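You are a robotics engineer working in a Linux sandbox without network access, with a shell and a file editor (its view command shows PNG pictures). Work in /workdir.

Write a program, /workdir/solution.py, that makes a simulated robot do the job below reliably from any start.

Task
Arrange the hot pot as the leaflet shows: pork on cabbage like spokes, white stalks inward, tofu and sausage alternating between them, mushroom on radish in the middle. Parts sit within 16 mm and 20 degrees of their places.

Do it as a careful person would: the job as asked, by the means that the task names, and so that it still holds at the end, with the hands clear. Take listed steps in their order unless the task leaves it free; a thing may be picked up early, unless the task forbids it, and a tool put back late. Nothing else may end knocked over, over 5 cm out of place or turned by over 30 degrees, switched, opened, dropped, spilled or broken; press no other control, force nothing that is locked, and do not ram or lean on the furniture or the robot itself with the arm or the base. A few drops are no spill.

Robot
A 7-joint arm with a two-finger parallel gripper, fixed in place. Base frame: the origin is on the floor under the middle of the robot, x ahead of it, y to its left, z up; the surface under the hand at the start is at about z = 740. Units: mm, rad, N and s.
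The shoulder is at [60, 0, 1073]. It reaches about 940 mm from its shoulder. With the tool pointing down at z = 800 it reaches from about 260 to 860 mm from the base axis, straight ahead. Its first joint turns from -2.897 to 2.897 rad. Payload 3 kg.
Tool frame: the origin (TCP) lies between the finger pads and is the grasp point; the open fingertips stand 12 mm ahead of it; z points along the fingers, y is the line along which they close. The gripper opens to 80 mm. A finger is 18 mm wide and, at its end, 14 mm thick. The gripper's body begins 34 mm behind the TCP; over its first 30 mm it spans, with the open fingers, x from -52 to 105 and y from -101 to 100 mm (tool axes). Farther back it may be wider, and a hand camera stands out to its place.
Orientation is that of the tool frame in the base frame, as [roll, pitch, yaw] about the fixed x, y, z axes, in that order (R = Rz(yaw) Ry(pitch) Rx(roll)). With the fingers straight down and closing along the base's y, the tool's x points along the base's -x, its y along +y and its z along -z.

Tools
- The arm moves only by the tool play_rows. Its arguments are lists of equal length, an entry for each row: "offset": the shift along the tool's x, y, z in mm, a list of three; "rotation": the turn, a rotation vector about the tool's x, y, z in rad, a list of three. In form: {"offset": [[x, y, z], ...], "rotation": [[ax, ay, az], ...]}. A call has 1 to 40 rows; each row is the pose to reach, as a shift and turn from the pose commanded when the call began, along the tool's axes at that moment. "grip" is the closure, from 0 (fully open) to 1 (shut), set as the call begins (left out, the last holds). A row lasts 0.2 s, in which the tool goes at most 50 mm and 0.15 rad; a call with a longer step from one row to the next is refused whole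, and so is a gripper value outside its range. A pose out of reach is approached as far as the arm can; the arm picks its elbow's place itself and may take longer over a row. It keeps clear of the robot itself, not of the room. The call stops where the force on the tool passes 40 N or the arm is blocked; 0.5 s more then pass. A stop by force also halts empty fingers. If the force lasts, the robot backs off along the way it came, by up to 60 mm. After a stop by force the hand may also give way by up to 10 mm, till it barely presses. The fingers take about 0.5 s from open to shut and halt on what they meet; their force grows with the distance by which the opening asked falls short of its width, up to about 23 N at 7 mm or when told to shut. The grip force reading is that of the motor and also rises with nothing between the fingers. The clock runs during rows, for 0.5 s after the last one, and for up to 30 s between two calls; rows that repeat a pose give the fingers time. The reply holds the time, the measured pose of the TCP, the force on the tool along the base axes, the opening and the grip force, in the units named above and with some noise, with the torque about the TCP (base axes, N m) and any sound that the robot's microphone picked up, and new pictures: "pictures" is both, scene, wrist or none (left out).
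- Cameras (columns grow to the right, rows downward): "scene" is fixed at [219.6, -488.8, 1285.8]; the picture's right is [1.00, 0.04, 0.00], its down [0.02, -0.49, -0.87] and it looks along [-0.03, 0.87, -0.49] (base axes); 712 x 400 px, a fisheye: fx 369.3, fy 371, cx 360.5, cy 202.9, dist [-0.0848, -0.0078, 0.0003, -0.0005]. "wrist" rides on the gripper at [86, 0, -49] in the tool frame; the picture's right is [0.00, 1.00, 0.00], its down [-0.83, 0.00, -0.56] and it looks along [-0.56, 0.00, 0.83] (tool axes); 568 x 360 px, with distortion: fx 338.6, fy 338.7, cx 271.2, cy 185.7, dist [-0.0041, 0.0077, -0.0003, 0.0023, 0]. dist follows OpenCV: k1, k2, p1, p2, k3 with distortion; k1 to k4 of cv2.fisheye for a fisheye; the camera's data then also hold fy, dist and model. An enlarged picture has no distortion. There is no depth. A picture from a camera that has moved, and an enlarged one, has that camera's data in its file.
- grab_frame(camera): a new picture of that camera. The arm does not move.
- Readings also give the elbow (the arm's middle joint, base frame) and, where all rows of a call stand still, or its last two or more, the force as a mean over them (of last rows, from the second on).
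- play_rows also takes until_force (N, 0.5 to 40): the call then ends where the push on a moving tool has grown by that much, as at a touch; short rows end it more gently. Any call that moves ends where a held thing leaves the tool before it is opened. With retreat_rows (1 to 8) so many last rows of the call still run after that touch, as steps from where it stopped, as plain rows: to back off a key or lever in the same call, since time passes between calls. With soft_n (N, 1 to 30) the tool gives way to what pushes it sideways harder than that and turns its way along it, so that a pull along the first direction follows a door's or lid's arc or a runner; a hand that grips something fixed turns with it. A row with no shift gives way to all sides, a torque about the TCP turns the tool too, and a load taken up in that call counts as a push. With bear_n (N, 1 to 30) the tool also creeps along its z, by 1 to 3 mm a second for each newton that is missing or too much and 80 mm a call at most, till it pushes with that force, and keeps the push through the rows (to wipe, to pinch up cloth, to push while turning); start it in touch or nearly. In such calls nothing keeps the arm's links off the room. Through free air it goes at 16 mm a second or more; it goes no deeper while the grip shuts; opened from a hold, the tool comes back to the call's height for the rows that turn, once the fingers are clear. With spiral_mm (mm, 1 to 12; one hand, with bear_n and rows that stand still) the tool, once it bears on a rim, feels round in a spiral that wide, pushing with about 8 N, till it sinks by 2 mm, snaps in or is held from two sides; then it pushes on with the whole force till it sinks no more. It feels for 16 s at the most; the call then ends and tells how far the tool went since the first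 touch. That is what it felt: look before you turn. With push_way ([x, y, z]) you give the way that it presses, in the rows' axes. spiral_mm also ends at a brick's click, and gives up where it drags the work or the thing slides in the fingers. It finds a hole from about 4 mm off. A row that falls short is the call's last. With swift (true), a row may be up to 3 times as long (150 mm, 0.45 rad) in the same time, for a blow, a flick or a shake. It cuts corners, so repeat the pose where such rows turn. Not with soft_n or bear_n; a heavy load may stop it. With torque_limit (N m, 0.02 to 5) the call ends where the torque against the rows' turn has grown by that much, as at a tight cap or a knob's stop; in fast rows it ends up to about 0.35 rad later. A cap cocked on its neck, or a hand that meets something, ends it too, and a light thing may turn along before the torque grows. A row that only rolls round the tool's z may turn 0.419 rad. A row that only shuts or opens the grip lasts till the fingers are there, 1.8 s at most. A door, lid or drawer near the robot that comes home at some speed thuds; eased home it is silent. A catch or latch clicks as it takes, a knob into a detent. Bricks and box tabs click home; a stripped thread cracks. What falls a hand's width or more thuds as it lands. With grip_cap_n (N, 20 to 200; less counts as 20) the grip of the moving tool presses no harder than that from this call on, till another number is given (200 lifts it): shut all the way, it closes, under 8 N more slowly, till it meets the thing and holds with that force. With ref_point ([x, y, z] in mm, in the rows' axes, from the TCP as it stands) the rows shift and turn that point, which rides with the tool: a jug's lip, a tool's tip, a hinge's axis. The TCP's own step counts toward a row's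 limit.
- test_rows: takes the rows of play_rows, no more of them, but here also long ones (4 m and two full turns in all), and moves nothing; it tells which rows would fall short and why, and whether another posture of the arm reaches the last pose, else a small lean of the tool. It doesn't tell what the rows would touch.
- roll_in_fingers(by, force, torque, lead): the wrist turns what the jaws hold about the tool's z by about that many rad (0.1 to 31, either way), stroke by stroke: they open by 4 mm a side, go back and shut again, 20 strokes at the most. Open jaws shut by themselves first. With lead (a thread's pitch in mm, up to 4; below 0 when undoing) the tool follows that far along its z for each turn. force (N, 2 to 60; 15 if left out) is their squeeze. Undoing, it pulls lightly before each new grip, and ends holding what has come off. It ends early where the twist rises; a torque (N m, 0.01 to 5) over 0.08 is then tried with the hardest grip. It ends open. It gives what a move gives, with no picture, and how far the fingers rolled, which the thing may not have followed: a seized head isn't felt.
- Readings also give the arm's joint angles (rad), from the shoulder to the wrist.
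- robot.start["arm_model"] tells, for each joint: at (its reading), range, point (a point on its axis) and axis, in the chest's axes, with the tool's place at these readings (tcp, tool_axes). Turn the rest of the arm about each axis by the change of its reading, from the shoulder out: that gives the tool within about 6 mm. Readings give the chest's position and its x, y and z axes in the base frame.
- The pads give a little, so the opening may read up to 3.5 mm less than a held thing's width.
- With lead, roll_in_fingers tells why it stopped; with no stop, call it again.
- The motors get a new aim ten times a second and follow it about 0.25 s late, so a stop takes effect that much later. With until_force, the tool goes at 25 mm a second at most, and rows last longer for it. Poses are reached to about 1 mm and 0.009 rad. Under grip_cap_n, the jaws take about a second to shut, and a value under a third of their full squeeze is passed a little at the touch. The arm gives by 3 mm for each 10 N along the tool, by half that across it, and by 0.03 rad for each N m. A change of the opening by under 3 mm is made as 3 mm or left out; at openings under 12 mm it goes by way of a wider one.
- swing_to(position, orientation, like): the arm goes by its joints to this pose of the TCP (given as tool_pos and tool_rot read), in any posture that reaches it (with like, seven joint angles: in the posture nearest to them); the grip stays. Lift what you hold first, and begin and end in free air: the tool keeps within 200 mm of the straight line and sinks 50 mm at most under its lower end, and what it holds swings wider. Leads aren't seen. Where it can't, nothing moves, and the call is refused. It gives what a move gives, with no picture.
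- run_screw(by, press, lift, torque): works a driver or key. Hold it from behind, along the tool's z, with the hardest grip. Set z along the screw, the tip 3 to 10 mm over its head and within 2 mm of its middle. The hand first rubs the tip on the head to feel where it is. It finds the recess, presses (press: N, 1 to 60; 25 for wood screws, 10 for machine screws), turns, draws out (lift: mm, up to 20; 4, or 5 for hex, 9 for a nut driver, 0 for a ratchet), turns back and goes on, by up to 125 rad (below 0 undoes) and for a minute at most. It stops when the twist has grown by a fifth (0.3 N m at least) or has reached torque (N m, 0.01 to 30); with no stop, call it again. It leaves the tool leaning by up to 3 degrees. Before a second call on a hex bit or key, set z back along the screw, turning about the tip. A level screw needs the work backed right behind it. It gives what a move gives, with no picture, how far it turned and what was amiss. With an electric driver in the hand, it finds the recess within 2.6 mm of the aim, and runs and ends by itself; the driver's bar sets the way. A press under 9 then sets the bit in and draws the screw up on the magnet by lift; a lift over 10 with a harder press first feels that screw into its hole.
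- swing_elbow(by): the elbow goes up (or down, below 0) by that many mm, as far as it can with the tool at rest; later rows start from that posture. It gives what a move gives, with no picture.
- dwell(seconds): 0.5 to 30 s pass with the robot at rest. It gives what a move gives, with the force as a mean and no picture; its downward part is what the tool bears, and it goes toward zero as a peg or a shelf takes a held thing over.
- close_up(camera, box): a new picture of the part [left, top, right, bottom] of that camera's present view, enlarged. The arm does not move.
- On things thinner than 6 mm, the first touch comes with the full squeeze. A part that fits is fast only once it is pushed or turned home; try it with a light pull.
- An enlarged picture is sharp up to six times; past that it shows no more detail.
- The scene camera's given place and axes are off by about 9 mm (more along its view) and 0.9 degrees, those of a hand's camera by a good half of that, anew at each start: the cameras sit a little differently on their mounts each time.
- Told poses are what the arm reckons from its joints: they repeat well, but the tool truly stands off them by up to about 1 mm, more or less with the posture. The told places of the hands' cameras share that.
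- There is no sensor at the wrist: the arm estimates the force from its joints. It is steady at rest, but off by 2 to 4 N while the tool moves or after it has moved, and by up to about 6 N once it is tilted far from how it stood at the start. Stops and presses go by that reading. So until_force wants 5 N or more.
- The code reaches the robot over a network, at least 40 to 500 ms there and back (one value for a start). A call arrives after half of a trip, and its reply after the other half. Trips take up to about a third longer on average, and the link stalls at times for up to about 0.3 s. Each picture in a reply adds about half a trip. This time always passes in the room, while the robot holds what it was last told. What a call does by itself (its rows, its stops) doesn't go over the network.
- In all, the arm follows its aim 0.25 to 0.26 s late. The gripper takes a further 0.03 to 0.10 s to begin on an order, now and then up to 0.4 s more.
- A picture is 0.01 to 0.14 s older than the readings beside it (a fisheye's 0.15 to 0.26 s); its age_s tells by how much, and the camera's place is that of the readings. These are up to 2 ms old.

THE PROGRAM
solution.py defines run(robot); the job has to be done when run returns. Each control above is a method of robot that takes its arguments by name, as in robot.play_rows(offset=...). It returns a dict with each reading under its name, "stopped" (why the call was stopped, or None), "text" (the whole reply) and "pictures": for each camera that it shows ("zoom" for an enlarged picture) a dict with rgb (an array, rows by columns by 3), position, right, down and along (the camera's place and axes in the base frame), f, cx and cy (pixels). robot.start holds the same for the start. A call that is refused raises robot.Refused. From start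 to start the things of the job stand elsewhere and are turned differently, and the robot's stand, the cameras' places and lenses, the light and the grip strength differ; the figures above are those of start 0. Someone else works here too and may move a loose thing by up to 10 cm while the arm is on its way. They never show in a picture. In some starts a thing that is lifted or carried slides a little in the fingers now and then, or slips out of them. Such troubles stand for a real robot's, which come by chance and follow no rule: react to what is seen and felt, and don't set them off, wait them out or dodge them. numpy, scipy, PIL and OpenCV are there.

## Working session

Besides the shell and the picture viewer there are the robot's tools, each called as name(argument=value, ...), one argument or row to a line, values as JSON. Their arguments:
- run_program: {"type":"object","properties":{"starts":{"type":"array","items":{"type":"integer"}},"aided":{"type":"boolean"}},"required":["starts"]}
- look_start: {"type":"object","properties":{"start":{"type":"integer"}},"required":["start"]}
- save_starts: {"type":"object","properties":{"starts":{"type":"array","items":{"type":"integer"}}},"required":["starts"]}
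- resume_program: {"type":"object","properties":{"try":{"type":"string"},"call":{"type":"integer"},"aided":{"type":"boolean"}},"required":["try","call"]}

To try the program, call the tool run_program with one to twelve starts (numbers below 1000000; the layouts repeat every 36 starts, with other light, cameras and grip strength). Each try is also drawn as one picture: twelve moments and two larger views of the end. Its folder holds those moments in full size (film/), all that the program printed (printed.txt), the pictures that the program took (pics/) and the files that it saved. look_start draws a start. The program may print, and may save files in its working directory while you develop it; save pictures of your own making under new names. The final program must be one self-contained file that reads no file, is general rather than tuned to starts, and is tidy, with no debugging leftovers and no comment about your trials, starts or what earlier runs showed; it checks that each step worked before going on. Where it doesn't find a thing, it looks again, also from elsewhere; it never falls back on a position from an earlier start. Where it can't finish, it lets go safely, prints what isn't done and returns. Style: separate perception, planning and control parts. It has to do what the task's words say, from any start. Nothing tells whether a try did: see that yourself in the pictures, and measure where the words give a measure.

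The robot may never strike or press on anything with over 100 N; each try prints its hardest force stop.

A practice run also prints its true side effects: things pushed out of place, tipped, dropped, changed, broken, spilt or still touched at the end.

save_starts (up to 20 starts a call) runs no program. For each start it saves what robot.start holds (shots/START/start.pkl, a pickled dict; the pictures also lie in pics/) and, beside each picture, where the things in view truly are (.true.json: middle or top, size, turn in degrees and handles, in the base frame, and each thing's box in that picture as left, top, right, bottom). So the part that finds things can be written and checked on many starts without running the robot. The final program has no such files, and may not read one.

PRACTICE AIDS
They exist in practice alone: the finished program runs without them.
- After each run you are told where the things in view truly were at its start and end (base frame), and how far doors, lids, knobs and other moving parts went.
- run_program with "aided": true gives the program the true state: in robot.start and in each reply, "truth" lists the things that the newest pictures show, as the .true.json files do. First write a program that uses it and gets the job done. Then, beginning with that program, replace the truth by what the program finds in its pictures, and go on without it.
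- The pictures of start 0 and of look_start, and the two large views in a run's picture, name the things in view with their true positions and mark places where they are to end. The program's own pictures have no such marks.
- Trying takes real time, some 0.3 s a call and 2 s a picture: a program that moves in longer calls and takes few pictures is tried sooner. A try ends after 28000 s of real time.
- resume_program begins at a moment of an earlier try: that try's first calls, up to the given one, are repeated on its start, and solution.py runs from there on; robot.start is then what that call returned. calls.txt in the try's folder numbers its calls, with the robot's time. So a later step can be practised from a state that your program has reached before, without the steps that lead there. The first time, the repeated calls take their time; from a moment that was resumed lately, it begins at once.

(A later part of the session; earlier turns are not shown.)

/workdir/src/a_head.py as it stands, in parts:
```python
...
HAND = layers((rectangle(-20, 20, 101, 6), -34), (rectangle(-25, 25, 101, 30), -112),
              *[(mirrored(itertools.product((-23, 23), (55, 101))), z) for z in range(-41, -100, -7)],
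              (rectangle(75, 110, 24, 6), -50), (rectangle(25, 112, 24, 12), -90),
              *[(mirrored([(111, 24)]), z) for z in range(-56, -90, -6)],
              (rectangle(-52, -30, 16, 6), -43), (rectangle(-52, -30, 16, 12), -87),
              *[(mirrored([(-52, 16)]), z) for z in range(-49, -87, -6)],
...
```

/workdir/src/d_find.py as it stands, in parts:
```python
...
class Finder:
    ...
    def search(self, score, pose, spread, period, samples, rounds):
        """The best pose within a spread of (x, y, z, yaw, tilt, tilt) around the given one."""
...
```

run_program(
  starts=[51,55,54,72,73,74,76,77,80,81,82,83],
  aided=true,
)

```text
start 51: the program ran to its end; ended at 1294 s after 739 calls; force stops 0; side effects: none; picture: runs/034_start51/film.png
truly, at the start (base frame, mm): shallow pot middle [516.0, 383.0, 765.0], turned -44.0 degrees; cabbage stack middle [61.0, 566.0, 756.0], turned 17.0 degrees; pork slice middle [532.0, 82.0, 756.0], turned 114.0 degrees; tofu cube middle [805.0, 24.0, 758.0], turned 63.0 degrees; cabbage stack middle [189.0, 509.0, 760.0], turned 41.0 degrees; pork slice middle [638.0, 48.0, 758.0], turned 46.0 degrees; tofu cube middle [754.0, 163.0, 764.0], turned -43.0 degrees; cabbage stack middle [268.0, 454.0, 760.0], turned 40.0 degrees; pork slice middle [709.0, -65.0, 755.0], turned 125.0 degrees; tofu cube middle [797.0, 126.0, 764.0], turned 69.0 degrees; cabbage stack middle [213.0, 690.0, 760.0], turned 43.0 degrees; pork slice middle [898.0, 137.0, 757.0], turned 129.0 degrees; blood sausage slice middle [708.0, 234.0, 762.0], turned 164.0 degrees; cabbage stack middle [262.0, 619.0, 760.0], turned 109.0 degrees; pork slice middle [657.0, 162.0, 758.0], turned 122.0 degrees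; blood sausage slice middle [831.0, 179.0, 762.0], turned 156.0 degrees
truly, at the end (base frame, mm): shallow pot middle [516.0, 383.0, 765.0], turned -44.0 degrees; cabbage stack middle [455.0, 443.0, 754.0], turned 136.0 degrees; pork slice middle [596.0, 408.0, 768.0], turned 14.0 degrees; tofu cube middle [619.0, 358.0, 758.0], turned -103.0 degrees; cabbage stack middle [434.0, 361.0, 754.0], turned -162.0 degrees; pork slice middle [537.0, 466.0, 768.0], turned 74.0 degrees; tofu cube middle [489.0, 480.0, 758.0], turned 16.0 degrees; cabbage stack middle [578.0, 326.0, 754.0], turned -44.0 degrees; pork slice middle [497.0, 307.0, 768.0], turned -106.0 degrees; tofu cube middle [447.0, 312.0, 758.0], turned 46.0 degrees; cabbage stack middle [535.0, 466.0, 754.0], turned 76.0 degrees; pork slice middle [577.0, 327.0, 768.0], turned -44.0 degrees; blood sausage slice middle [420.0, 407.0, 756.0], turned 176.0 degrees; cabbage stack middle [598.0, 408.0, 754.0], turned 15.0 degrees; pork slice middle [454.0, 443.0, 768.0], turned 135.0 degrees; blood sausage slice middle [543.0, 289.0, 756.0], turned 78.0 degrees
Trying again: the pork has slid too far in the fingers.
Trying again: the pork has slipped out.
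The hot pot is arranged.

start 55: the program ran to its end; ended at 1187 s after 658 calls; force stops 0; side effects: none; picture: runs/034_start55/film.png
truly, at the start (base frame, mm): shallow pot middle [469.0, 348.0, 765.0], turned -47.0 degrees; cabbage stack middle [43.0, 499.0, 760.0], turned -151.0 degrees; pork slice middle [519.0, 44.0, 758.0], turned -118.0 degrees; tofu cube middle [648.0, 216.0, 764.0], turned 43.0 degrees; cabbage stack middle [141.0, 483.0, 760.0], turned 42.0 degrees; pork slice middle [590.0, -23.0, 758.0], turned 122.0 degrees; tofu cube middle [830.0, 48.0, 760.0], turned -101.0 degrees; cabbage stack middle [195.0, 432.0, 760.0], turned 43.0 degrees; pork slice middle [651.0, -92.0, 758.0], turned 112.0 degrees; tofu cube middle [774.0, 73.0, 764.0], turned -47.0 degrees; cabbage stack middle [141.0, 614.0, 760.0], turned 151.0 degrees; pork slice middle [628.0, 115.0, 758.0], turned -155.0 degrees; blood sausage slice middle [857.0, 214.0, 750.0], turned 147.0 degrees; cabbage stack middle [217.0, 562.0, 760.0], turned 46.0 degrees; pork slice middle [682.0, -11.0, 758.0], turned -92.0 degrees; blood sausage slice middle [829.0, 185.0, 756.0], turned -41.0 degrees
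truly, at the end (base frame, mm): shallow pot middle [469.0, 348.0, 765.0], turned -47.0 degrees; cabbage stack middle [410.0, 411.0, 754.0], turned 133.0 degrees; pork slice middle [493.0, 429.0, 768.0], turned 71.0 degrees; tofu cube middle [446.0, 446.0, 758.0], turned -77.0 degrees; cabbage stack middle [386.0, 329.0, 754.0], turned -166.0 degrees; pork slice middle [387.0, 329.0, 768.0], turned -167.0 degrees; tofu cube middle [564.0, 316.0, 758.0], turned 162.0 degrees; cabbage stack middle [444.0, 266.0, 754.0], turned -106.0 degrees; pork slice middle [445.0, 267.0, 768.0], turned -109.0 degrees; tofu cube middle [396.0, 281.0, 758.0], turned 43.0 degrees; cabbage stack middle [494.0, 430.0, 754.0], turned 74.0 degrees; pork slice middle [411.0, 409.0, 768.0], turned 131.0 degrees; blood sausage slice middle [541.0, 418.0, 756.0], turned 99.0 degrees; cabbage stack middle [552.0, 368.0, 754.0], turned 16.0 degrees; pork slice middle [551.0, 366.0, 768.0], turned 11.0 degrees; blood sausage slice middle [491.0, 252.0, 756.0], turned -12.0 degrees
The hot pot is arranged.

start 54: the program ran to its end; ended at 1456 s after 701 calls; force stops 0; side effects: none; picture: runs/034_start54/film.png
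truly, at the start (base frame, mm): shallow pot middle [384.0, 325.0, 765.0], turned -45.0 degrees; cabbage stack middle [-13.0, 566.0, 760.0], turned 153.0 degrees; pork slice middle [474.0, 62.0, 758.0], turned 126.0 degrees; tofu cube middle [578.0, 206.0, 764.0], turned 161.0 degrees; cabbage stack middle [47.0, 442.0, 760.0], turned -134.0 degrees; pork slice middle [536.0, 10.0, 758.0], turned 46.0 degrees; tofu cube middle [651.0, 125.0, 764.0], turned -43.0 degrees; cabbage stack middle [118.0, 417.0, 760.0], turned 30.0 degrees; pork slice middle [634.0, -63.0, 757.0], turned -51.0 degrees; tofu cube middle [747.0, 25.0, 758.0], turned -156.0 degrees; cabbage stack middle [82.0, 659.0, 760.0], turned -40.0 degrees; pork slice middle [524.0, 121.0, 758.0], turned -88.0 degrees; blood sausage slice middle [661.0, 265.0, 756.0], turned -176.0 degrees; cabbage stack middle [139.0, 562.0, 760.0], turned 45.0 degrees; pork slice middle [574.0, -79.0, 758.0], turned 131.0 degrees; blood sausage slice middle [735.0, 233.0, 750.0], turned -170.0 degrees
truly, at the end (base frame, mm): shallow pot middle [384.0, 325.0, 765.0], turned -45.0 degrees; cabbage stack middle [407.0, 407.0, 754.0], turned 75.0 degrees; pork slice middle [405.0, 406.0, 768.0], turned 74.0 degrees; tofu cube middle [360.0, 422.0, 758.0], turned 15.0 degrees; cabbage stack middle [301.0, 302.0, 754.0], turned -165.0 degrees; pork slice middle [302.0, 302.0, 768.0], turned -165.0 degrees; tofu cube middle [313.0, 254.0, 758.0], turned 45.0 degrees; cabbage stack middle [361.0, 241.0, 754.0], turned -103.0 degrees; pork slice middle [444.0, 265.0, 768.0], turned -46.0 degrees; tofu cube middle [488.0, 296.0, 758.0], turned 75.0 degrees; cabbage stack middle [324.0, 385.0, 754.0], turned 140.0 degrees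; pork slice middle [321.0, 381.0, 768.0], turned 133.0 degrees; blood sausage slice middle [453.0, 396.0, 756.0], turned 86.0 degrees; cabbage stack middle [467.0, 346.0, 754.0], turned 18.0 degrees; pork slice middle [362.0, 243.0, 768.0], turned -106.0 degrees; blood sausage slice middle [288.0, 351.0, 756.0], turned -107.0 degrees
Trying again: the fingers closed on no radish.
Trying again: the pork has slipped out.
The hot pot is arranged.

start 72: the program ran to its end; ended at 1339 s after 743 calls; force stops 0; side effects: none; picture: runs/034_start72/film.png
truly, at the start (base frame, mm): shallow pot middle [607.0, -99.0, 765.0], turned -90.0 degrees; cabbage stack middle [444.0, 361.0, 755.0], turned 7.0 degrees; pork slice middle [431.0, -374.0, 758.0], turned 25.0 degrees; tofu cube middle [625.0, -350.0, 764.0], turned -84.0 degrees; cabbage stack middle [447.0, 224.0, 760.0], turned 171.0 degrees; pork slice middle [466.0, -432.0, 758.0], turned 4.0 degrees; tofu cube middle [628.0, -424.0, 764.0], turned -85.0 degrees; cabbage stack middle [489.0, 157.0, 760.0], turned 1.0 degrees; pork slice middle [487.0, -521.0, 758.0], turned 93.0 degrees; tofu cube middle [588.0, -515.0, 764.0], turned -7.0 degrees; cabbage stack middle [536.0, 313.0, 760.0], turned 80.0 degrees; pork slice middle [566.0, -354.0, 758.0], turned 94.0 degrees; blood sausage slice middle [779.0, -418.0, 750.0], turned -78.0 degrees; cabbage stack middle [593.0, 240.0, 760.0], turned 4.0 degrees; pork slice middle [559.0, -427.0, 758.0], turned 5.0 degrees; blood sausage slice middle [791.0, -484.0, 750.0], turned 28.0 degrees
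truly, at the end (base frame, mm): shallow pot middle [607.0, -99.0, 765.0], turned -90.0 degrees; cabbage stack middle [534.0, -56.0, 754.0], turned 151.0 degrees; pork slice middle [534.0, -57.0, 768.0], turned 148.0 degrees; tofu cube middle [658.0, -12.0, 758.0], turned -120.0 degrees; cabbage stack middle [533.0, -142.0, 754.0], turned -150.0 degrees; pork slice middle [681.0, -141.0, 768.0], turned -28.0 degrees; tofu cube middle [659.0, -191.0, 758.0], turned -151.0 degrees; cabbage stack middle [608.0, -13.0, 754.0], turned 90.0 degrees; pork slice middle [608.0, -182.0, 768.0], turned -91.0 degrees; tofu cube middle [508.0, -99.0, 758.0], turned 90.0 degrees; cabbage stack middle [682.0, -142.0, 754.0], turned -30.0 degrees; pork slice middle [608.0, -15.0, 768.0], turned 88.0 degrees; blood sausage slice middle [557.0, -7.0, 756.0], turned -86.0 degrees; cabbage stack middle [682.0, -57.0, 754.0], turned 30.0 degrees; pork slice middle [680.0, -58.0, 768.0], turned 29.0 degrees; blood sausage slice middle [716.0, -98.0, 756.0], turned -107.0 degrees
Trying again: the fingers closed on no cabbage.
Trying again: the tofu has slipped out.
Trying again: the hand ended 8 mm short (stopped in row 7: the force on the tool changed by as much as was asked; the commanded pose now lies on the row's line, as far along as the tool got).
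The hot pot is arranged.

start 73: the program ran to its end; ended at 1168 s after 608 calls; force stops 0; side effects: none; picture: runs/034_start73/film.png
truly, at the start (base frame, mm): shallow pot middle [421.0, 356.0, 765.0], turned -45.0 degrees; cabbage stack middle [32.0, 549.0, 758.0], turned 163.0 degrees; pork slice middle [493.0, 65.0, 758.0], turned 21.0 degrees; tofu cube middle [606.0, 214.0, 764.0], turned 9.0 degrees; cabbage stack middle [134.0, 537.0, 760.0], turned 43.0 degrees; pork slice middle [558.0, 5.0, 758.0], turned 87.0 degrees; tofu cube middle [681.0, 153.0, 764.0], turned -38.0 degrees; cabbage stack middle [134.0, 623.0, 760.0], turned 46.0 degrees; pork slice middle [628.0, -91.0, 754.0], turned 7.0 degrees; tofu cube middle [802.0, 90.0, 759.0], turned 64.0 degrees; cabbage stack middle [149.0, 743.0, 757.0], turned 173.0 degrees; pork slice middle [698.0, 91.0, 758.0], turned 42.0 degrees; blood sausage slice middle [806.0, 226.0, 750.0], turned 98.0 degrees; cabbage stack middle [243.0, 571.0, 760.0], turned 112.0 degrees; pork slice middle [637.0, 100.0, 758.0], turned 52.0 degrees; blood sausage slice middle [711.0, 265.0, 756.0], turned 136.0 degrees
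truly, at the end (base frame, mm): shallow pot middle [421.0, 356.0, 765.0], turned -45.0 degrees; cabbage stack middle [359.0, 418.0, 754.0], turned 135.0 degrees; pork slice middle [360.0, 416.0, 768.0], turned 133.0 degrees; tofu cube middle [396.0, 453.0, 758.0], turned -165.0 degrees; cabbage stack middle [397.0, 274.0, 754.0], turned -105.0 degrees; pork slice middle [339.0, 335.0, 768.0], turned -165.0 degrees; tofu cube middle [349.0, 286.0, 758.0], turned -45.0 degrees; cabbage stack middle [505.0, 378.0, 754.0], turned 16.0 degrees; pork slice middle [395.0, 276.0, 768.0], turned -107.0 degrees; tofu cube middle [524.0, 331.0, 758.0], turned -106.0 degrees; cabbage stack middle [443.0, 439.0, 754.0], turned 75.0 degrees; pork slice middle [502.0, 378.0, 768.0], turned 14.0 degrees; blood sausage slice middle [324.0, 382.0, 756.0], turned 173.0 degrees; cabbage stack middle [480.0, 295.0, 754.0], turned -44.0 degrees; pork slice middle [442.0, 437.0, 768.0], turned 75.0 degrees; blood sausage slice middle [491.0, 427.0, 756.0], turned 77.0 degrees
Trying again: the pork has slipped out.
The hot pot is arranged.

start 74: the program ran to its end; ended at 1307 s after 717 calls; force stops 0; side effects: hp pork0 broken; picture: runs/034_start74/film.png
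truly, at the start (base frame, mm): shallow pot middle [419.0, 431.0, 765.0], turned -45.0 degrees; cabbage stack middle [-7.0, 636.0, 760.0], turned -41.0 degrees; pork slice middle [478.0, 140.0, 757.0], turned 43.0 degrees; tofu cube middle [681.0, 34.0, 758.0], turned 142.0 degrees; cabbage stack middle [112.0, 590.0, 760.0], turned 43.0 degrees; pork slice middle [601.0, 69.0, 758.0], turned 76.0 degrees; tofu cube middle [687.0, 231.0, 764.0], turned -43.0 degrees; cabbage stack middle [136.0, 488.0, 759.0], turned -176.0 degrees; pork slice middle [625.0, -18.0, 746.0], turned 161.0 degrees; tofu cube middle [739.0, 179.0, 764.0], turned -47.0 degrees; cabbage stack middle [119.0, 789.0, 757.0], turned -93.0 degrees; pork slice middle [576.0, 255.0, 758.0], turned 142.0 degrees; blood sausage slice middle [721.0, 315.0, 762.0], turned -91.0 degrees; cabbage stack middle [80.0, 683.0, 760.0], turned 136.0 degrees; pork slice middle [829.0, 211.0, 758.0], turned -94.0 degrees; blood sausage slice middle [758.0, 240.0, 762.0], turned 37.0 degrees
truly, at the end (base frame, mm): shallow pot middle [419.0, 431.0, 765.0], turned -45.0 degrees; cabbage stack middle [359.0, 489.0, 754.0], turned 140.0 degrees; pork slice middle [336.0, 406.0, 768.0], turned -167.0 degrees; tofu cube middle [522.0, 398.0, 758.0], turned -16.0 degrees; cabbage stack middle [396.0, 347.0, 754.0], turned -103.0 degrees; pork slice middle [440.0, 511.0, 768.0], turned 73.0 degrees; tofu cube middle [392.0, 527.0, 758.0], turned -164.0 degrees; cabbage stack middle [506.0, 454.0, 754.0], turned 15.0 degrees; pork slice middle [398.0, 348.0, 768.0], turned -106.0 degrees; tofu cube middle [348.0, 359.0, 758.0], turned 136.0 degrees; cabbage stack middle [440.0, 512.0, 754.0], turned 75.0 degrees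; pork slice middle [362.0, 485.0, 768.0], turned 134.0 degrees; blood sausage slice middle [323.0, 454.0, 756.0], turned -171.0 degrees; cabbage stack middle [335.0, 407.0, 754.0], turned -165.0 degrees; pork slice middle [479.0, 372.0, 768.0], turned -46.0 degrees; blood sausage slice middle [487.0, 501.0, 756.0], turned 145.0 degrees
Trying again: the cabbage has slipped out.
Trying again: the pork has slipped out.
The hot pot is arranged.

start 76: the program ran to its end; ended at 1318 s after 718 calls; force stops 0; side effects: none; picture: runs/034_start76/film.png
truly, at the start (base frame, mm): shallow pot middle [496.0, 235.0, 765.0], turned -44.0 degrees; cabbage stack middle [105.0, 446.0, 760.0], turned 154.0 degrees; pork slice middle [621.0, 14.0, 758.0], turned -9.0 degrees; tofu cube middle [705.0, 71.0, 764.0], turned -42.0 degrees; cabbage stack middle [148.0, 327.0, 759.0], turned 180.0 degrees; pork slice middle [598.0, -135.0, 753.0], turned -29.0 degrees; tofu cube middle [757.0, 19.0, 764.0], turned -43.0 degrees; cabbage stack middle [221.0, 276.0, 760.0], turned 50.0 degrees; pork slice middle [694.0, -148.0, 758.0], turned 41.0 degrees; tofu cube middle [840.0, -57.0, 764.0], turned 129.0 degrees; cabbage stack middle [212.0, 593.0, 756.0], turned 16.0 degrees; pork slice middle [736.0, -193.0, 753.0], turned -111.0 degrees; blood sausage slice middle [905.0, 76.0, 750.0], turned -33.0 degrees; cabbage stack middle [268.0, 472.0, 760.0], turned 45.0 degrees; pork slice middle [675.0, -62.0, 758.0], turned -179.0 degrees; blood sausage slice middle [805.0, 151.0, 750.0], turned -72.0 degrees
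truly, at the end (base frame, mm): shallow pot middle [496.0, 235.0, 765.0], turned -44.0 degrees; cabbage stack middle [518.0, 319.0, 754.0], turned 76.0 degrees; pork slice middle [440.0, 290.0, 768.0], turned 133.0 degrees; tofu cube middle [469.0, 331.0, 758.0], turned -74.0 degrees; cabbage stack middle [414.0, 211.0, 754.0], turned -165.0 degrees; pork slice middle [580.0, 255.0, 768.0], turned 15.0 degrees; tofu cube middle [427.0, 164.0, 758.0], turned -44.0 degrees; cabbage stack middle [476.0, 152.0, 754.0], turned -103.0 degrees; pork slice middle [416.0, 213.0, 768.0], turned -166.0 degrees; tofu cube middle [593.0, 210.0, 758.0], turned 76.0 degrees; cabbage stack middle [436.0, 295.0, 754.0], turned 136.0 degrees; pork slice middle [475.0, 154.0, 768.0], turned -102.0 degrees; blood sausage slice middle [523.0, 130.0, 756.0], turned -101.0 degrees; cabbage stack middle [580.0, 258.0, 754.0], turned 16.0 degrees; pork slice middle [558.0, 178.0, 768.0], turned -46.0 degrees; blood sausage slice middle [401.0, 259.0, 756.0], turned -47.0 degrees
Trying again: a piece of sausage has moved.
Trying again: the mushroom has slipped out.
Trying again: the pork has slipped out.
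The hot pot is arranged.

start 77: the program ran to its end; ended at 1059 s after 627 calls; force stops 0; side effects: none; picture: runs/034_start77/film.png
truly, at the start (base frame, mm): shallow pot middle [357.0, 430.0, 765.0], turned -43.0 degrees; cabbage stack middle [-50.0, 639.0, 760.0], turned -139.0 degrees; pork slice middle [443.0, 127.0, 758.0], turned -130.0 degrees; tofu cube middle [564.0, 284.0, 764.0], turned -42.0 degrees; cabbage stack middle [20.0, 597.0, 760.0], turned 37.0 degrees; pork slice middle [501.0, 116.0, 758.0], turned 46.0 degrees; tofu cube middle [518.0, 251.0, 764.0], turned 19.0 degrees; cabbage stack middle [70.0, 530.0, 760.0], turned 112.0 degrees; pork slice middle [553.0, 64.0, 758.0], turned 41.0 degrees; tofu cube middle [750.0, 171.0, 757.0], turned -147.0 degrees; cabbage stack middle [34.0, 749.0, 760.0], turned -126.0 degrees; pork slice middle [566.0, 177.0, 758.0], turned 92.0 degrees; blood sausage slice middle [721.0, 346.0, 750.0], turned -34.0 degrees; cabbage stack middle [140.0, 666.0, 760.0], turned -131.0 degrees; pork slice middle [629.0, 52.0, 746.0], turned -141.0 degrees; blood sausage slice middle [660.0, 383.0, 750.0], turned 81.0 degrees
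truly, at the end (base frame, mm): shallow pot middle [357.0, 430.0, 765.0], turned -43.0 degrees; cabbage stack middle [275.0, 405.0, 754.0], turned -163.0 degrees; pork slice middle [296.0, 487.0, 768.0], turned 136.0 degrees; tofu cube middle [327.0, 525.0, 758.0], turned -73.0 degrees; cabbage stack middle [437.0, 453.0, 754.0], turned 16.0 degrees; pork slice middle [277.0, 404.0, 768.0], turned -165.0 degrees; tofu cube middle [289.0, 356.0, 758.0], turned 137.0 degrees; cabbage stack middle [294.0, 488.0, 754.0], turned 136.0 degrees; pork slice middle [337.0, 348.0, 768.0], turned -104.0 degrees; tofu cube middle [460.0, 405.0, 758.0], turned 75.0 degrees; cabbage stack middle [376.0, 512.0, 754.0], turned 77.0 degrees; pork slice middle [375.0, 511.0, 768.0], turned 76.0 degrees; blood sausage slice middle [260.0, 451.0, 756.0], turned 72.0 degrees; cabbage stack middle [337.0, 346.0, 754.0], turned -103.0 degrees; pork slice middle [419.0, 372.0, 768.0], turned -45.0 degrees; blood sausage slice middle [425.0, 503.0, 756.0], turned 105.0 degrees
Trying again: the hand ended 17 mm short (stopped in row 5: the force on the tool changed by as much as was asked; the commanded pose now lies on the row's line, as far along as the tool got).
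The hot pot is arranged.

start 80: the program ran to its end; ended at 1614 s after 768 calls; force stops 0; side effects: none; picture: runs/034_start80/film.png
truly, at the start (base frame, mm): shallow pot middle [435.0, -143.0, 765.0], turned -89.0 degrees; cabbage stack middle [279.0, 322.0, 759.0], turned 169.0 degrees; pork slice middle [294.0, -388.0, 758.0], turned 22.0 degrees; tofu cube middle [494.0, -391.0, 764.0], turned -87.0 degrees; cabbage stack middle [288.0, 230.0, 760.0], turned -14.0 degrees; pork slice middle [301.0, -472.0, 758.0], turned -163.0 degrees; tofu cube middle [487.0, -493.0, 764.0], turned 94.0 degrees; cabbage stack middle [317.0, 121.0, 760.0], turned 102.0 degrees; pork slice middle [316.0, -594.0, 754.0], turned -18.0 degrees; tofu cube middle [508.0, -598.0, 759.0], turned -133.0 degrees; cabbage stack middle [417.0, 283.0, 760.0], turned 57.0 degrees; pork slice middle [425.0, -390.0, 758.0], turned 0.0 degrees; blood sausage slice middle [629.0, -464.0, 750.0], turned 83.0 degrees; cabbage stack middle [445.0, 199.0, 760.0], turned -2.0 degrees; pork slice middle [425.0, -464.0, 758.0], turned 2.0 degrees; blood sausage slice middle [594.0, -571.0, 758.0], turned 80.0 degrees
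truly, at the end (base frame, mm): shallow pot middle [435.0, -143.0, 765.0], turned -89.0 degrees; cabbage stack middle [434.0, -61.0, 754.0], turned 89.0 degrees; pork slice middle [509.0, -100.0, 768.0], turned 29.0 degrees; tofu cube middle [484.0, -54.0, 758.0], turned -119.0 degrees; cabbage stack middle [360.0, -99.0, 754.0], turned 151.0 degrees; pork slice middle [509.0, -185.0, 768.0], turned -31.0 degrees; tofu cube middle [336.0, -141.0, 758.0], turned 0.0 degrees; cabbage stack middle [362.0, -185.0, 754.0], turned -149.0 degrees; pork slice middle [362.0, -184.0, 768.0], turned -151.0 degrees; tofu cube middle [485.0, -229.0, 758.0], turned -149.0 degrees; cabbage stack middle [509.0, -100.0, 754.0], turned 32.0 degrees; pork slice middle [434.0, -57.0, 768.0], turned 89.0 degrees; blood sausage slice middle [535.0, -142.0, 756.0], turned 153.0 degrees; cabbage stack middle [509.0, -185.0, 754.0], turned -29.0 degrees; pork slice middle [362.0, -100.0, 768.0], turned 150.0 degrees; blood sausage slice middle [383.0, -238.0, 756.0], turned 165.0 degrees
Trying again: the pork has slid too far in the fingers.
The hot pot is arranged.

start 81: the program ran to its end; ended at 1423 s after 762 calls; force stops 0; side effects: none; picture: runs/034_start81/film.png
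truly, at the start (base frame, mm): shallow pot middle [452.0, 259.0, 765.0], turned -45.0 degrees; cabbage stack middle [55.0, 462.0, 760.0], turned -176.0 degrees; pork slice middle [507.0, -32.0, 756.0], turned -12.0 degrees; tofu cube middle [670.0, 107.0, 764.0], turned -42.0 degrees; cabbage stack middle [147.0, 413.0, 760.0], turned 41.0 degrees; pork slice middle [602.0, -76.0, 758.0], turned 34.0 degrees; tofu cube middle [722.0, 54.0, 764.0], turned -43.0 degrees; cabbage stack middle [159.0, 339.0, 760.0], turned -140.0 degrees; pork slice middle [648.0, -186.0, 754.0], turned 111.0 degrees; tofu cube middle [693.0, -117.0, 764.0], turned 29.0 degrees; cabbage stack middle [145.0, 604.0, 755.0], turned -110.0 degrees; pork slice middle [583.0, 35.0, 758.0], turned 88.0 degrees; blood sausage slice middle [839.0, 118.0, 750.0], turned 156.0 degrees; cabbage stack middle [225.0, 491.0, 760.0], turned 44.0 degrees; pork slice middle [673.0, 6.0, 758.0], turned 47.0 degrees; blood sausage slice middle [737.0, 208.0, 750.0], turned 91.0 degrees
truly, at the end (base frame, mm): shallow pot middle [452.0, 259.0, 765.0], turned -45.0 degrees; cabbage stack middle [392.0, 320.0, 754.0], turned 136.0 degrees; pork slice middle [432.0, 177.0, 768.0], turned -107.0 degrees; tofu cube middle [427.0, 355.0, 758.0], turned -75.0 degrees; cabbage stack middle [374.0, 239.0, 754.0], turned -163.0 degrees; pork slice middle [373.0, 238.0, 768.0], turned -166.0 degrees; tofu cube middle [383.0, 188.0, 758.0], turned -135.0 degrees; cabbage stack middle [431.0, 174.0, 754.0], turned -105.0 degrees; pork slice middle [512.0, 200.0, 768.0], turned -47.0 degrees; tofu cube middle [550.0, 234.0, 758.0], turned 75.0 degrees; cabbage stack middle [476.0, 342.0, 754.0], turned 77.0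 degrees; pork slice middle [392.0, 318.0, 768.0], turned 135.0 degrees; blood sausage slice middle [479.0, 163.0, 756.0], turned 98.0 degrees; cabbage stack middle [535.0, 281.0, 754.0], turned 18.0 degrees; pork slice middle [475.0, 341.0, 768.0], turned 73.0 degrees; blood sausage slice middle [357.0, 285.0, 756.0], turned 137.0 degrees
Trying again: the cabbage has slipped out.
Trying again: the cabbage has slipped out.
Trying again: the pork has slipped out.
Trying again: the pork has slipped out.
Trying again: the pork has slipped out.
The hot pot is arranged.

start 82: the program ran to its end; ended at 1223 s after 634 calls; force stops 0; side effects: none; picture: runs/034_start82/film.png
truly, at the start (base frame, mm): shallow pot middle [419.0, 289.0, 765.0], turned -45.0 degrees; cabbage stack middle [10.0, 527.0, 760.0], turned -81.0 degrees; pork slice middle [765.0, -20.0, 754.0], turned -100.0 degrees; tofu cube middle [531.0, 40.0, 764.0], turned -119.0 degrees; cabbage stack middle [104.0, 474.0, 760.0], turned 37.0 degrees; pork slice middle [498.0, -27.0, 754.0], turned -53.0 degrees; tofu cube middle [660.0, 115.0, 764.0], turned 171.0 degrees; cabbage stack middle [154.0, 400.0, 760.0], turned -164.0 degrees; pork slice middle [577.0, -85.0, 758.0], turned 149.0 degrees; tofu cube middle [685.0, -103.0, 758.0], turned 55.0 degrees; cabbage stack middle [177.0, 573.0, 760.0], turned 113.0 degrees; pork slice middle [573.0, 107.0, 758.0], turned 113.0 degrees; blood sausage slice middle [660.0, 214.0, 762.0], turned -43.0 degrees; cabbage stack middle [164.0, 697.0, 757.0], turned -41.0 degrees; pork slice middle [638.0, 41.0, 758.0], turned 47.0 degrees; blood sausage slice middle [755.0, 238.0, 750.0], turned -50.0 degrees
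truly, at the end (base frame, mm): shallow pot middle [419.0, 289.0, 765.0], turned -45.0 degrees; cabbage stack middle [441.0, 370.0, 754.0], turned 75.0 degrees; pork slice middle [501.0, 310.0, 768.0], turned 13.0 degrees; tofu cube middle [393.0, 384.0, 758.0], turned 105.0 degrees; cabbage stack middle [336.0, 266.0, 754.0], turned -163.0 degrees; pork slice middle [395.0, 206.0, 768.0], turned -107.0 degrees; tofu cube middle [348.0, 218.0, 758.0], turned -46.0 degrees; cabbage stack middle [396.0, 205.0, 754.0], turned -105.0 degrees; pork slice middle [479.0, 228.0, 768.0], turned -52.0 degrees; tofu cube middle [523.0, 259.0, 758.0], turned -104.0 degrees; cabbage stack middle [502.0, 310.0, 754.0], turned 15.0 degrees; pork slice middle [363.0, 343.0, 768.0], turned 133.0 degrees; blood sausage slice middle [323.0, 313.0, 756.0], turned -81.0 degrees; cabbage stack middle [359.0, 349.0, 754.0], turned 139.0 degrees; pork slice middle [440.0, 369.0, 768.0], turned 73.0 degrees; blood sausage slice middle [488.0, 358.0, 756.0], turned -50.0 degrees
Trying again: the fingers closed on no pork.
Trying again: the fingers closed on no pork.
The hot pot is arranged.

start 83: the program ran to its end; ended at 1158 s after 614 calls; force stops 0; side effects: none; picture: runs/034_start83/film.png
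truly, at the start (base frame, mm): shallow pot middle [487.0, 421.0, 765.0], turned -45.0 degrees; cabbage stack middle [77.0, 660.0, 760.0], turned 7.0 degrees; pork slice middle [502.0, 110.0, 756.0], turned 13.0 degrees; tofu cube middle [679.0, -35.0, 758.0], turned -144.0 degrees; cabbage stack middle [133.0, 556.0, 760.0], turned 38.0 degrees; pork slice middle [563.0, 43.0, 753.0], turned 145.0 degrees; tofu cube middle [852.0, 134.0, 758.0], turned -101.0 degrees; cabbage stack middle [154.0, 462.0, 760.0], turned -26.0 degrees; pork slice middle [659.0, 28.0, 758.0], turned 41.0 degrees; tofu cube middle [623.0, 98.0, 764.0], turned 73.0 degrees; cabbage stack middle [210.0, 780.0, 760.0], turned -163.0 degrees; pork slice middle [672.0, 224.0, 758.0], turned -135.0 degrees; blood sausage slice middle [899.0, 234.0, 750.0], turned 144.0 degrees; cabbage stack middle [189.0, 640.0, 760.0], turned 27.0 degrees; pork slice middle [743.0, 189.0, 758.0], turned -75.0 degrees; blood sausage slice middle [751.0, 337.0, 750.0], turned -16.0 degrees
truly, at the end (base frame, mm): shallow pot middle [487.0, 421.0, 765.0], turned -45.0 degrees; cabbage stack middle [428.0, 483.0, 754.0], turned 135.0 degrees; pork slice middle [407.0, 402.0, 768.0], turned -168.0 degrees; tofu cube middle [588.0, 389.0, 758.0], turned 73.0 degrees; cabbage stack middle [405.0, 401.0, 754.0], turned -165.0 degrees; pork slice middle [547.0, 363.0, 768.0], turned -51.0 degrees; tofu cube middle [409.0, 344.0, 758.0], turned -48.0 degrees; cabbage stack middle [464.0, 339.0, 754.0], turned -105.0 degrees; pork slice middle [464.0, 341.0, 768.0], turned -105.0 degrees; tofu cube middle [463.0, 519.0, 758.0], turned 104.0 degrees; cabbage stack middle [510.0, 503.0, 754.0], turned 74.0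 degrees; pork slice middle [427.0, 483.0, 768.0], turned 133.0 degrees; blood sausage slice middle [511.0, 324.0, 756.0], turned 119.0 degrees; cabbage stack middle [571.0, 443.0, 754.0], turned 15.0 degrees; pork slice middle [510.0, 503.0, 768.0], turned 74.0 degrees; blood sausage slice middle [392.0, 449.0, 756.0], turned 26.0 degrees
Trying again: a piece of cabbage has moved.
The hot pot is arranged.
```

```bash
cd /workdir; cat > dev/pk.py <<'E'
import glob,re,sys
# pork grips: all=1 lists each
for d in sorted(glob.glob('runs/'+sys.argv[1])):
    try: L=open(d+'/log.txt').read().split('\n')
    except: continue
    for i,l in enumerate(L):
        if ' move' in l and ' g [' in l:
            prev=[x for x in L[max(0,i-4):i] if re.search(r'\*[a-z]{3}\(',x)]
            if not prev or '*'+sys.argv[2] not in prev[-1]: continue
            seg=[]
            for x in L[i+1:i+24]:
                if ' look' in x: break
                m=re.search(r'fingers (\S+) -> (\S+) (\S+)N',x)
                if m and (not seg or float(m.group(1)) in (31,30,57,55.5) or seg==['!']): seg.append('%s>%s:%s'%m.groups())
                if 'left the tool' in x: seg.append('!')
                if 'IN HAND' in x: seg.append('H'+re.sub(' +',' ',x.split('IN HAND')[1]))
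                if 'SETBACK' in x: seg.append('SB:'+x.split('SETBACK')[1].strip()[-16:])
            s=' '.join(seg)
            if len(sys.argv)>3 or 'SB' in s or '31.0>' in s or '55.5>' in s: print(d[9:],l.split()[0],re.search(r'\*[a-z]{3}\S* \S+ (\S+)',prev[-1]).group(1),re.sub(' +',' ',re.search(r'g (\[.*?\])',l).group(1)),re.search(r'lean (\S+)',l).group(1),s)
E
python3 dev/pk.py "034_*" por; echo; python3 dev/pk.py 034_start74 por 1; python3 dev/pk.py "034_*" mus 1
```

```text
start51 776.4 t3 [0. 0. 9.] 3/1 ! 57.0>57.0:0.0 ! 55.5>54.6:2.5
start51 872.7 t24 [18.6 0. 10.7] 23/12 31.0>30.7:1.2
start51 916.1 t19 [-17.4 0. 10.7] 7/14 31.0>29.4:1.8 H 123 None 2.2
start51 968.4 t25 [19.8 0.2 8.6] 20/37 ! 31.0>31.0:1.4 H 131 [ 1.9 0.6 -5. ] 0.0 H 132 [-0.5 0.9 -4.6] 0.1 SB:r in the fingers
start51 1021.6 t0 [19.2 0. 11.4] 30/26 31.0>31.0:1.4 H 138 None 0.0 SB: has slipped out
start54 1186.9 t23 [-18.6 0. 10.7] 9/14 31.0>31.0:0.6 H 136 [-4.8 -0.5 11.8] 0.0 H 137 None 0.0 SB: has slipped out
start72 1213.4 t0 [-18. 0. 9.] 0/0 31.0>31.2:1.0 SB:as the tool got)
start73 1075.2 t24 [-18.6 0. 10.7] 9/13 31.0>31.2:1.4 H 130 None 0.0 SB: has slipped out
start74 885.9 t0 [-18. 0. 9.] 0/0 31.0>31.2:0.5 ! 30.0>28.6:3.0
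start74 983.5 t22 [-18. 0. 9.] 22/0 31.0>31.1:0.3 30.0>24.4:15.7 H 127 [-3.2 0.4 -9.6] 0.1 H 128 None 0.0 SB: has slipped out
start76 973.7 t0 [-18. 0. 9.] 0/0 31.0>31.5:0.0 30.0>28.3:1.7
start76 1022.4 t0 [0. 0. 9.] 0/1 ! 57.0>56.3:1.6 H 126 None 0.0 SB: has slipped out
start76 1104.5 t0 [0. 0. 9.] 0/0 ! 57.0>57.7:0.0 ! 55.5>56.0:1.4
start80 1467.8 t21 [-0. -0.6 10.7] 8/14 57.0>57.5:0.8 H 164 [ 2.7 0.7 -7.3] 1.5 SB:r in the fingers
start81 1166.5 t15 [ 9.6 0. 10.7] 13/10 31.0>31.2:0.8 ! H 141 None 0.4 SB: has slipped out
start81 1213.1 t18 [ 9.6 -0. 10.7] 17/11 31.0>25.5:14.3 H 147 None 0.0 SB: has slipped out
start81 1253.9 t18 [18. 0. 9.] 18/3 31.0>30.6:0.6 H 153 None 0.2 SB: has slipped out
start81 1299.8 t14 [ 9.6 0. 10.7] 15/11 31.0>30.9:0.4 30.0>30.0:1.2 ! H 159 [-2.2 -0.1 8.8] 0.4 H 160 [-2.6 0.1 4.1] 0.8
start81 1360.9 t0 [ 9.6 0. 10.7] 15/10 31.0>30.9:0.8
start82 850.3 t0 [-18. 0. 9.] 0/0 31.0>29.1:1.4
start82 995.4 t0 [-18. 0. 9.] 0/3 31.0>31.4:0.0 30.0>30.2:0.1 SB:losed on no pork
start82 1128.4 t0 [-18. 0. 9.] 0/0 31.0>31.0:0.2 30.0>30.1:0.1 SB:losed on no pork
start83 936.3 t20 [-17.4 0. 10.7] 7/14 31.0>30.0:2.7

start74 885.9 t0 [-18. 0. 9.] 0/0 31.0>31.2:0.5 ! 30.0>28.6:3.0
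start74 937.5 t0 [0. 0. 9.] 0/0 ! 57.0>56.2:1.8
start74 983.5 t22 [-18. 0. 9.] 22/0 31.0>31.1:0.3 30.0>24.4:15.7 H 127 [-3.2 0.4 -9.6] 0.1 H 128 None 0.0 SB: has slipped out
start74 1124.3 t20 [ 0.3 -4. 9. ] 13/4 ! 57.0>57.0:1.7
start74 1171.0 t0 [0. 0. 9.] 0/1 57.0>57.3:1.8
start74 1213.7 t0 [0. 0. 9.] 0/0 57.0>57.3:1.1
start74 1255.2 t0 [-0. -0.6 10.7] 15/14 57.0>57.3:2.0
start51 686.5 t9 [0. 0. 5.7] 9/0 37.8>39.4:18.5
start54 871.4 t0 [0. 0. 5.8] 0/0 37.8>39.9:8.0
start55 863.8 t8 [0. 0. 5.8] 8/0 37.8>40.0:7.0
start72 942.9 t0 [0. 0. 5.8] 0/0 37.8>39.6:7.2
start73 777.8 t0 [0. 0. 5.8] 0/0 37.8>39.8:10.1
start74 841.2 t0 [-0. -4.6 7.4] 15/14 37.8>39.5:12.3
start76 884.4 t0 [0. 0. 5.8] 0/0 37.8>39.9:13.3 ! H 108 None 0.0 SB: has slipped out
start76 925.8 t0 [0. 0. 5.8] 0/0 37.8>39.9:11.2
start77 735.4 t0 [0. 0. 5.8] 0/0 37.8>40.0:10.6
start80 1120.5 t8 [0. 0. 5.8] 8/0 37.8>39.4:9.7
start81 852.7 t10 [0. 0. 5.8] 10/0 37.8>39.6:8.9 H 104 [ 0.7 -0.3 -4.4] 9.3
start82 796.4 t8 [0. 0. 5.8] 8/0 37.8>39.0:9.4
start83 790.0 t5 [0. 0. 5.8] 5/0 37.8>40.3:11.1
```

```bash
cd /workdir && wc -l src/* && ls runs | tail -20
```

```text
   241 src/a_head.py
   215 src/b_view.py
   313 src/c_scene.py
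   272 src/d_find.py
   412 src/e_plan.py
   132 src/f_control.py
   383 src/g_job.py
  1968 total
026_start51
027_start51
028_start51
029_start51
030_start51
031_start51
032_start8
033_start11
034_start51
034_start54
034_start55
034_start72
034_start73
034_start74
034_start76
034_start77
034_start80
034_start81
034_start82
034_start83
```

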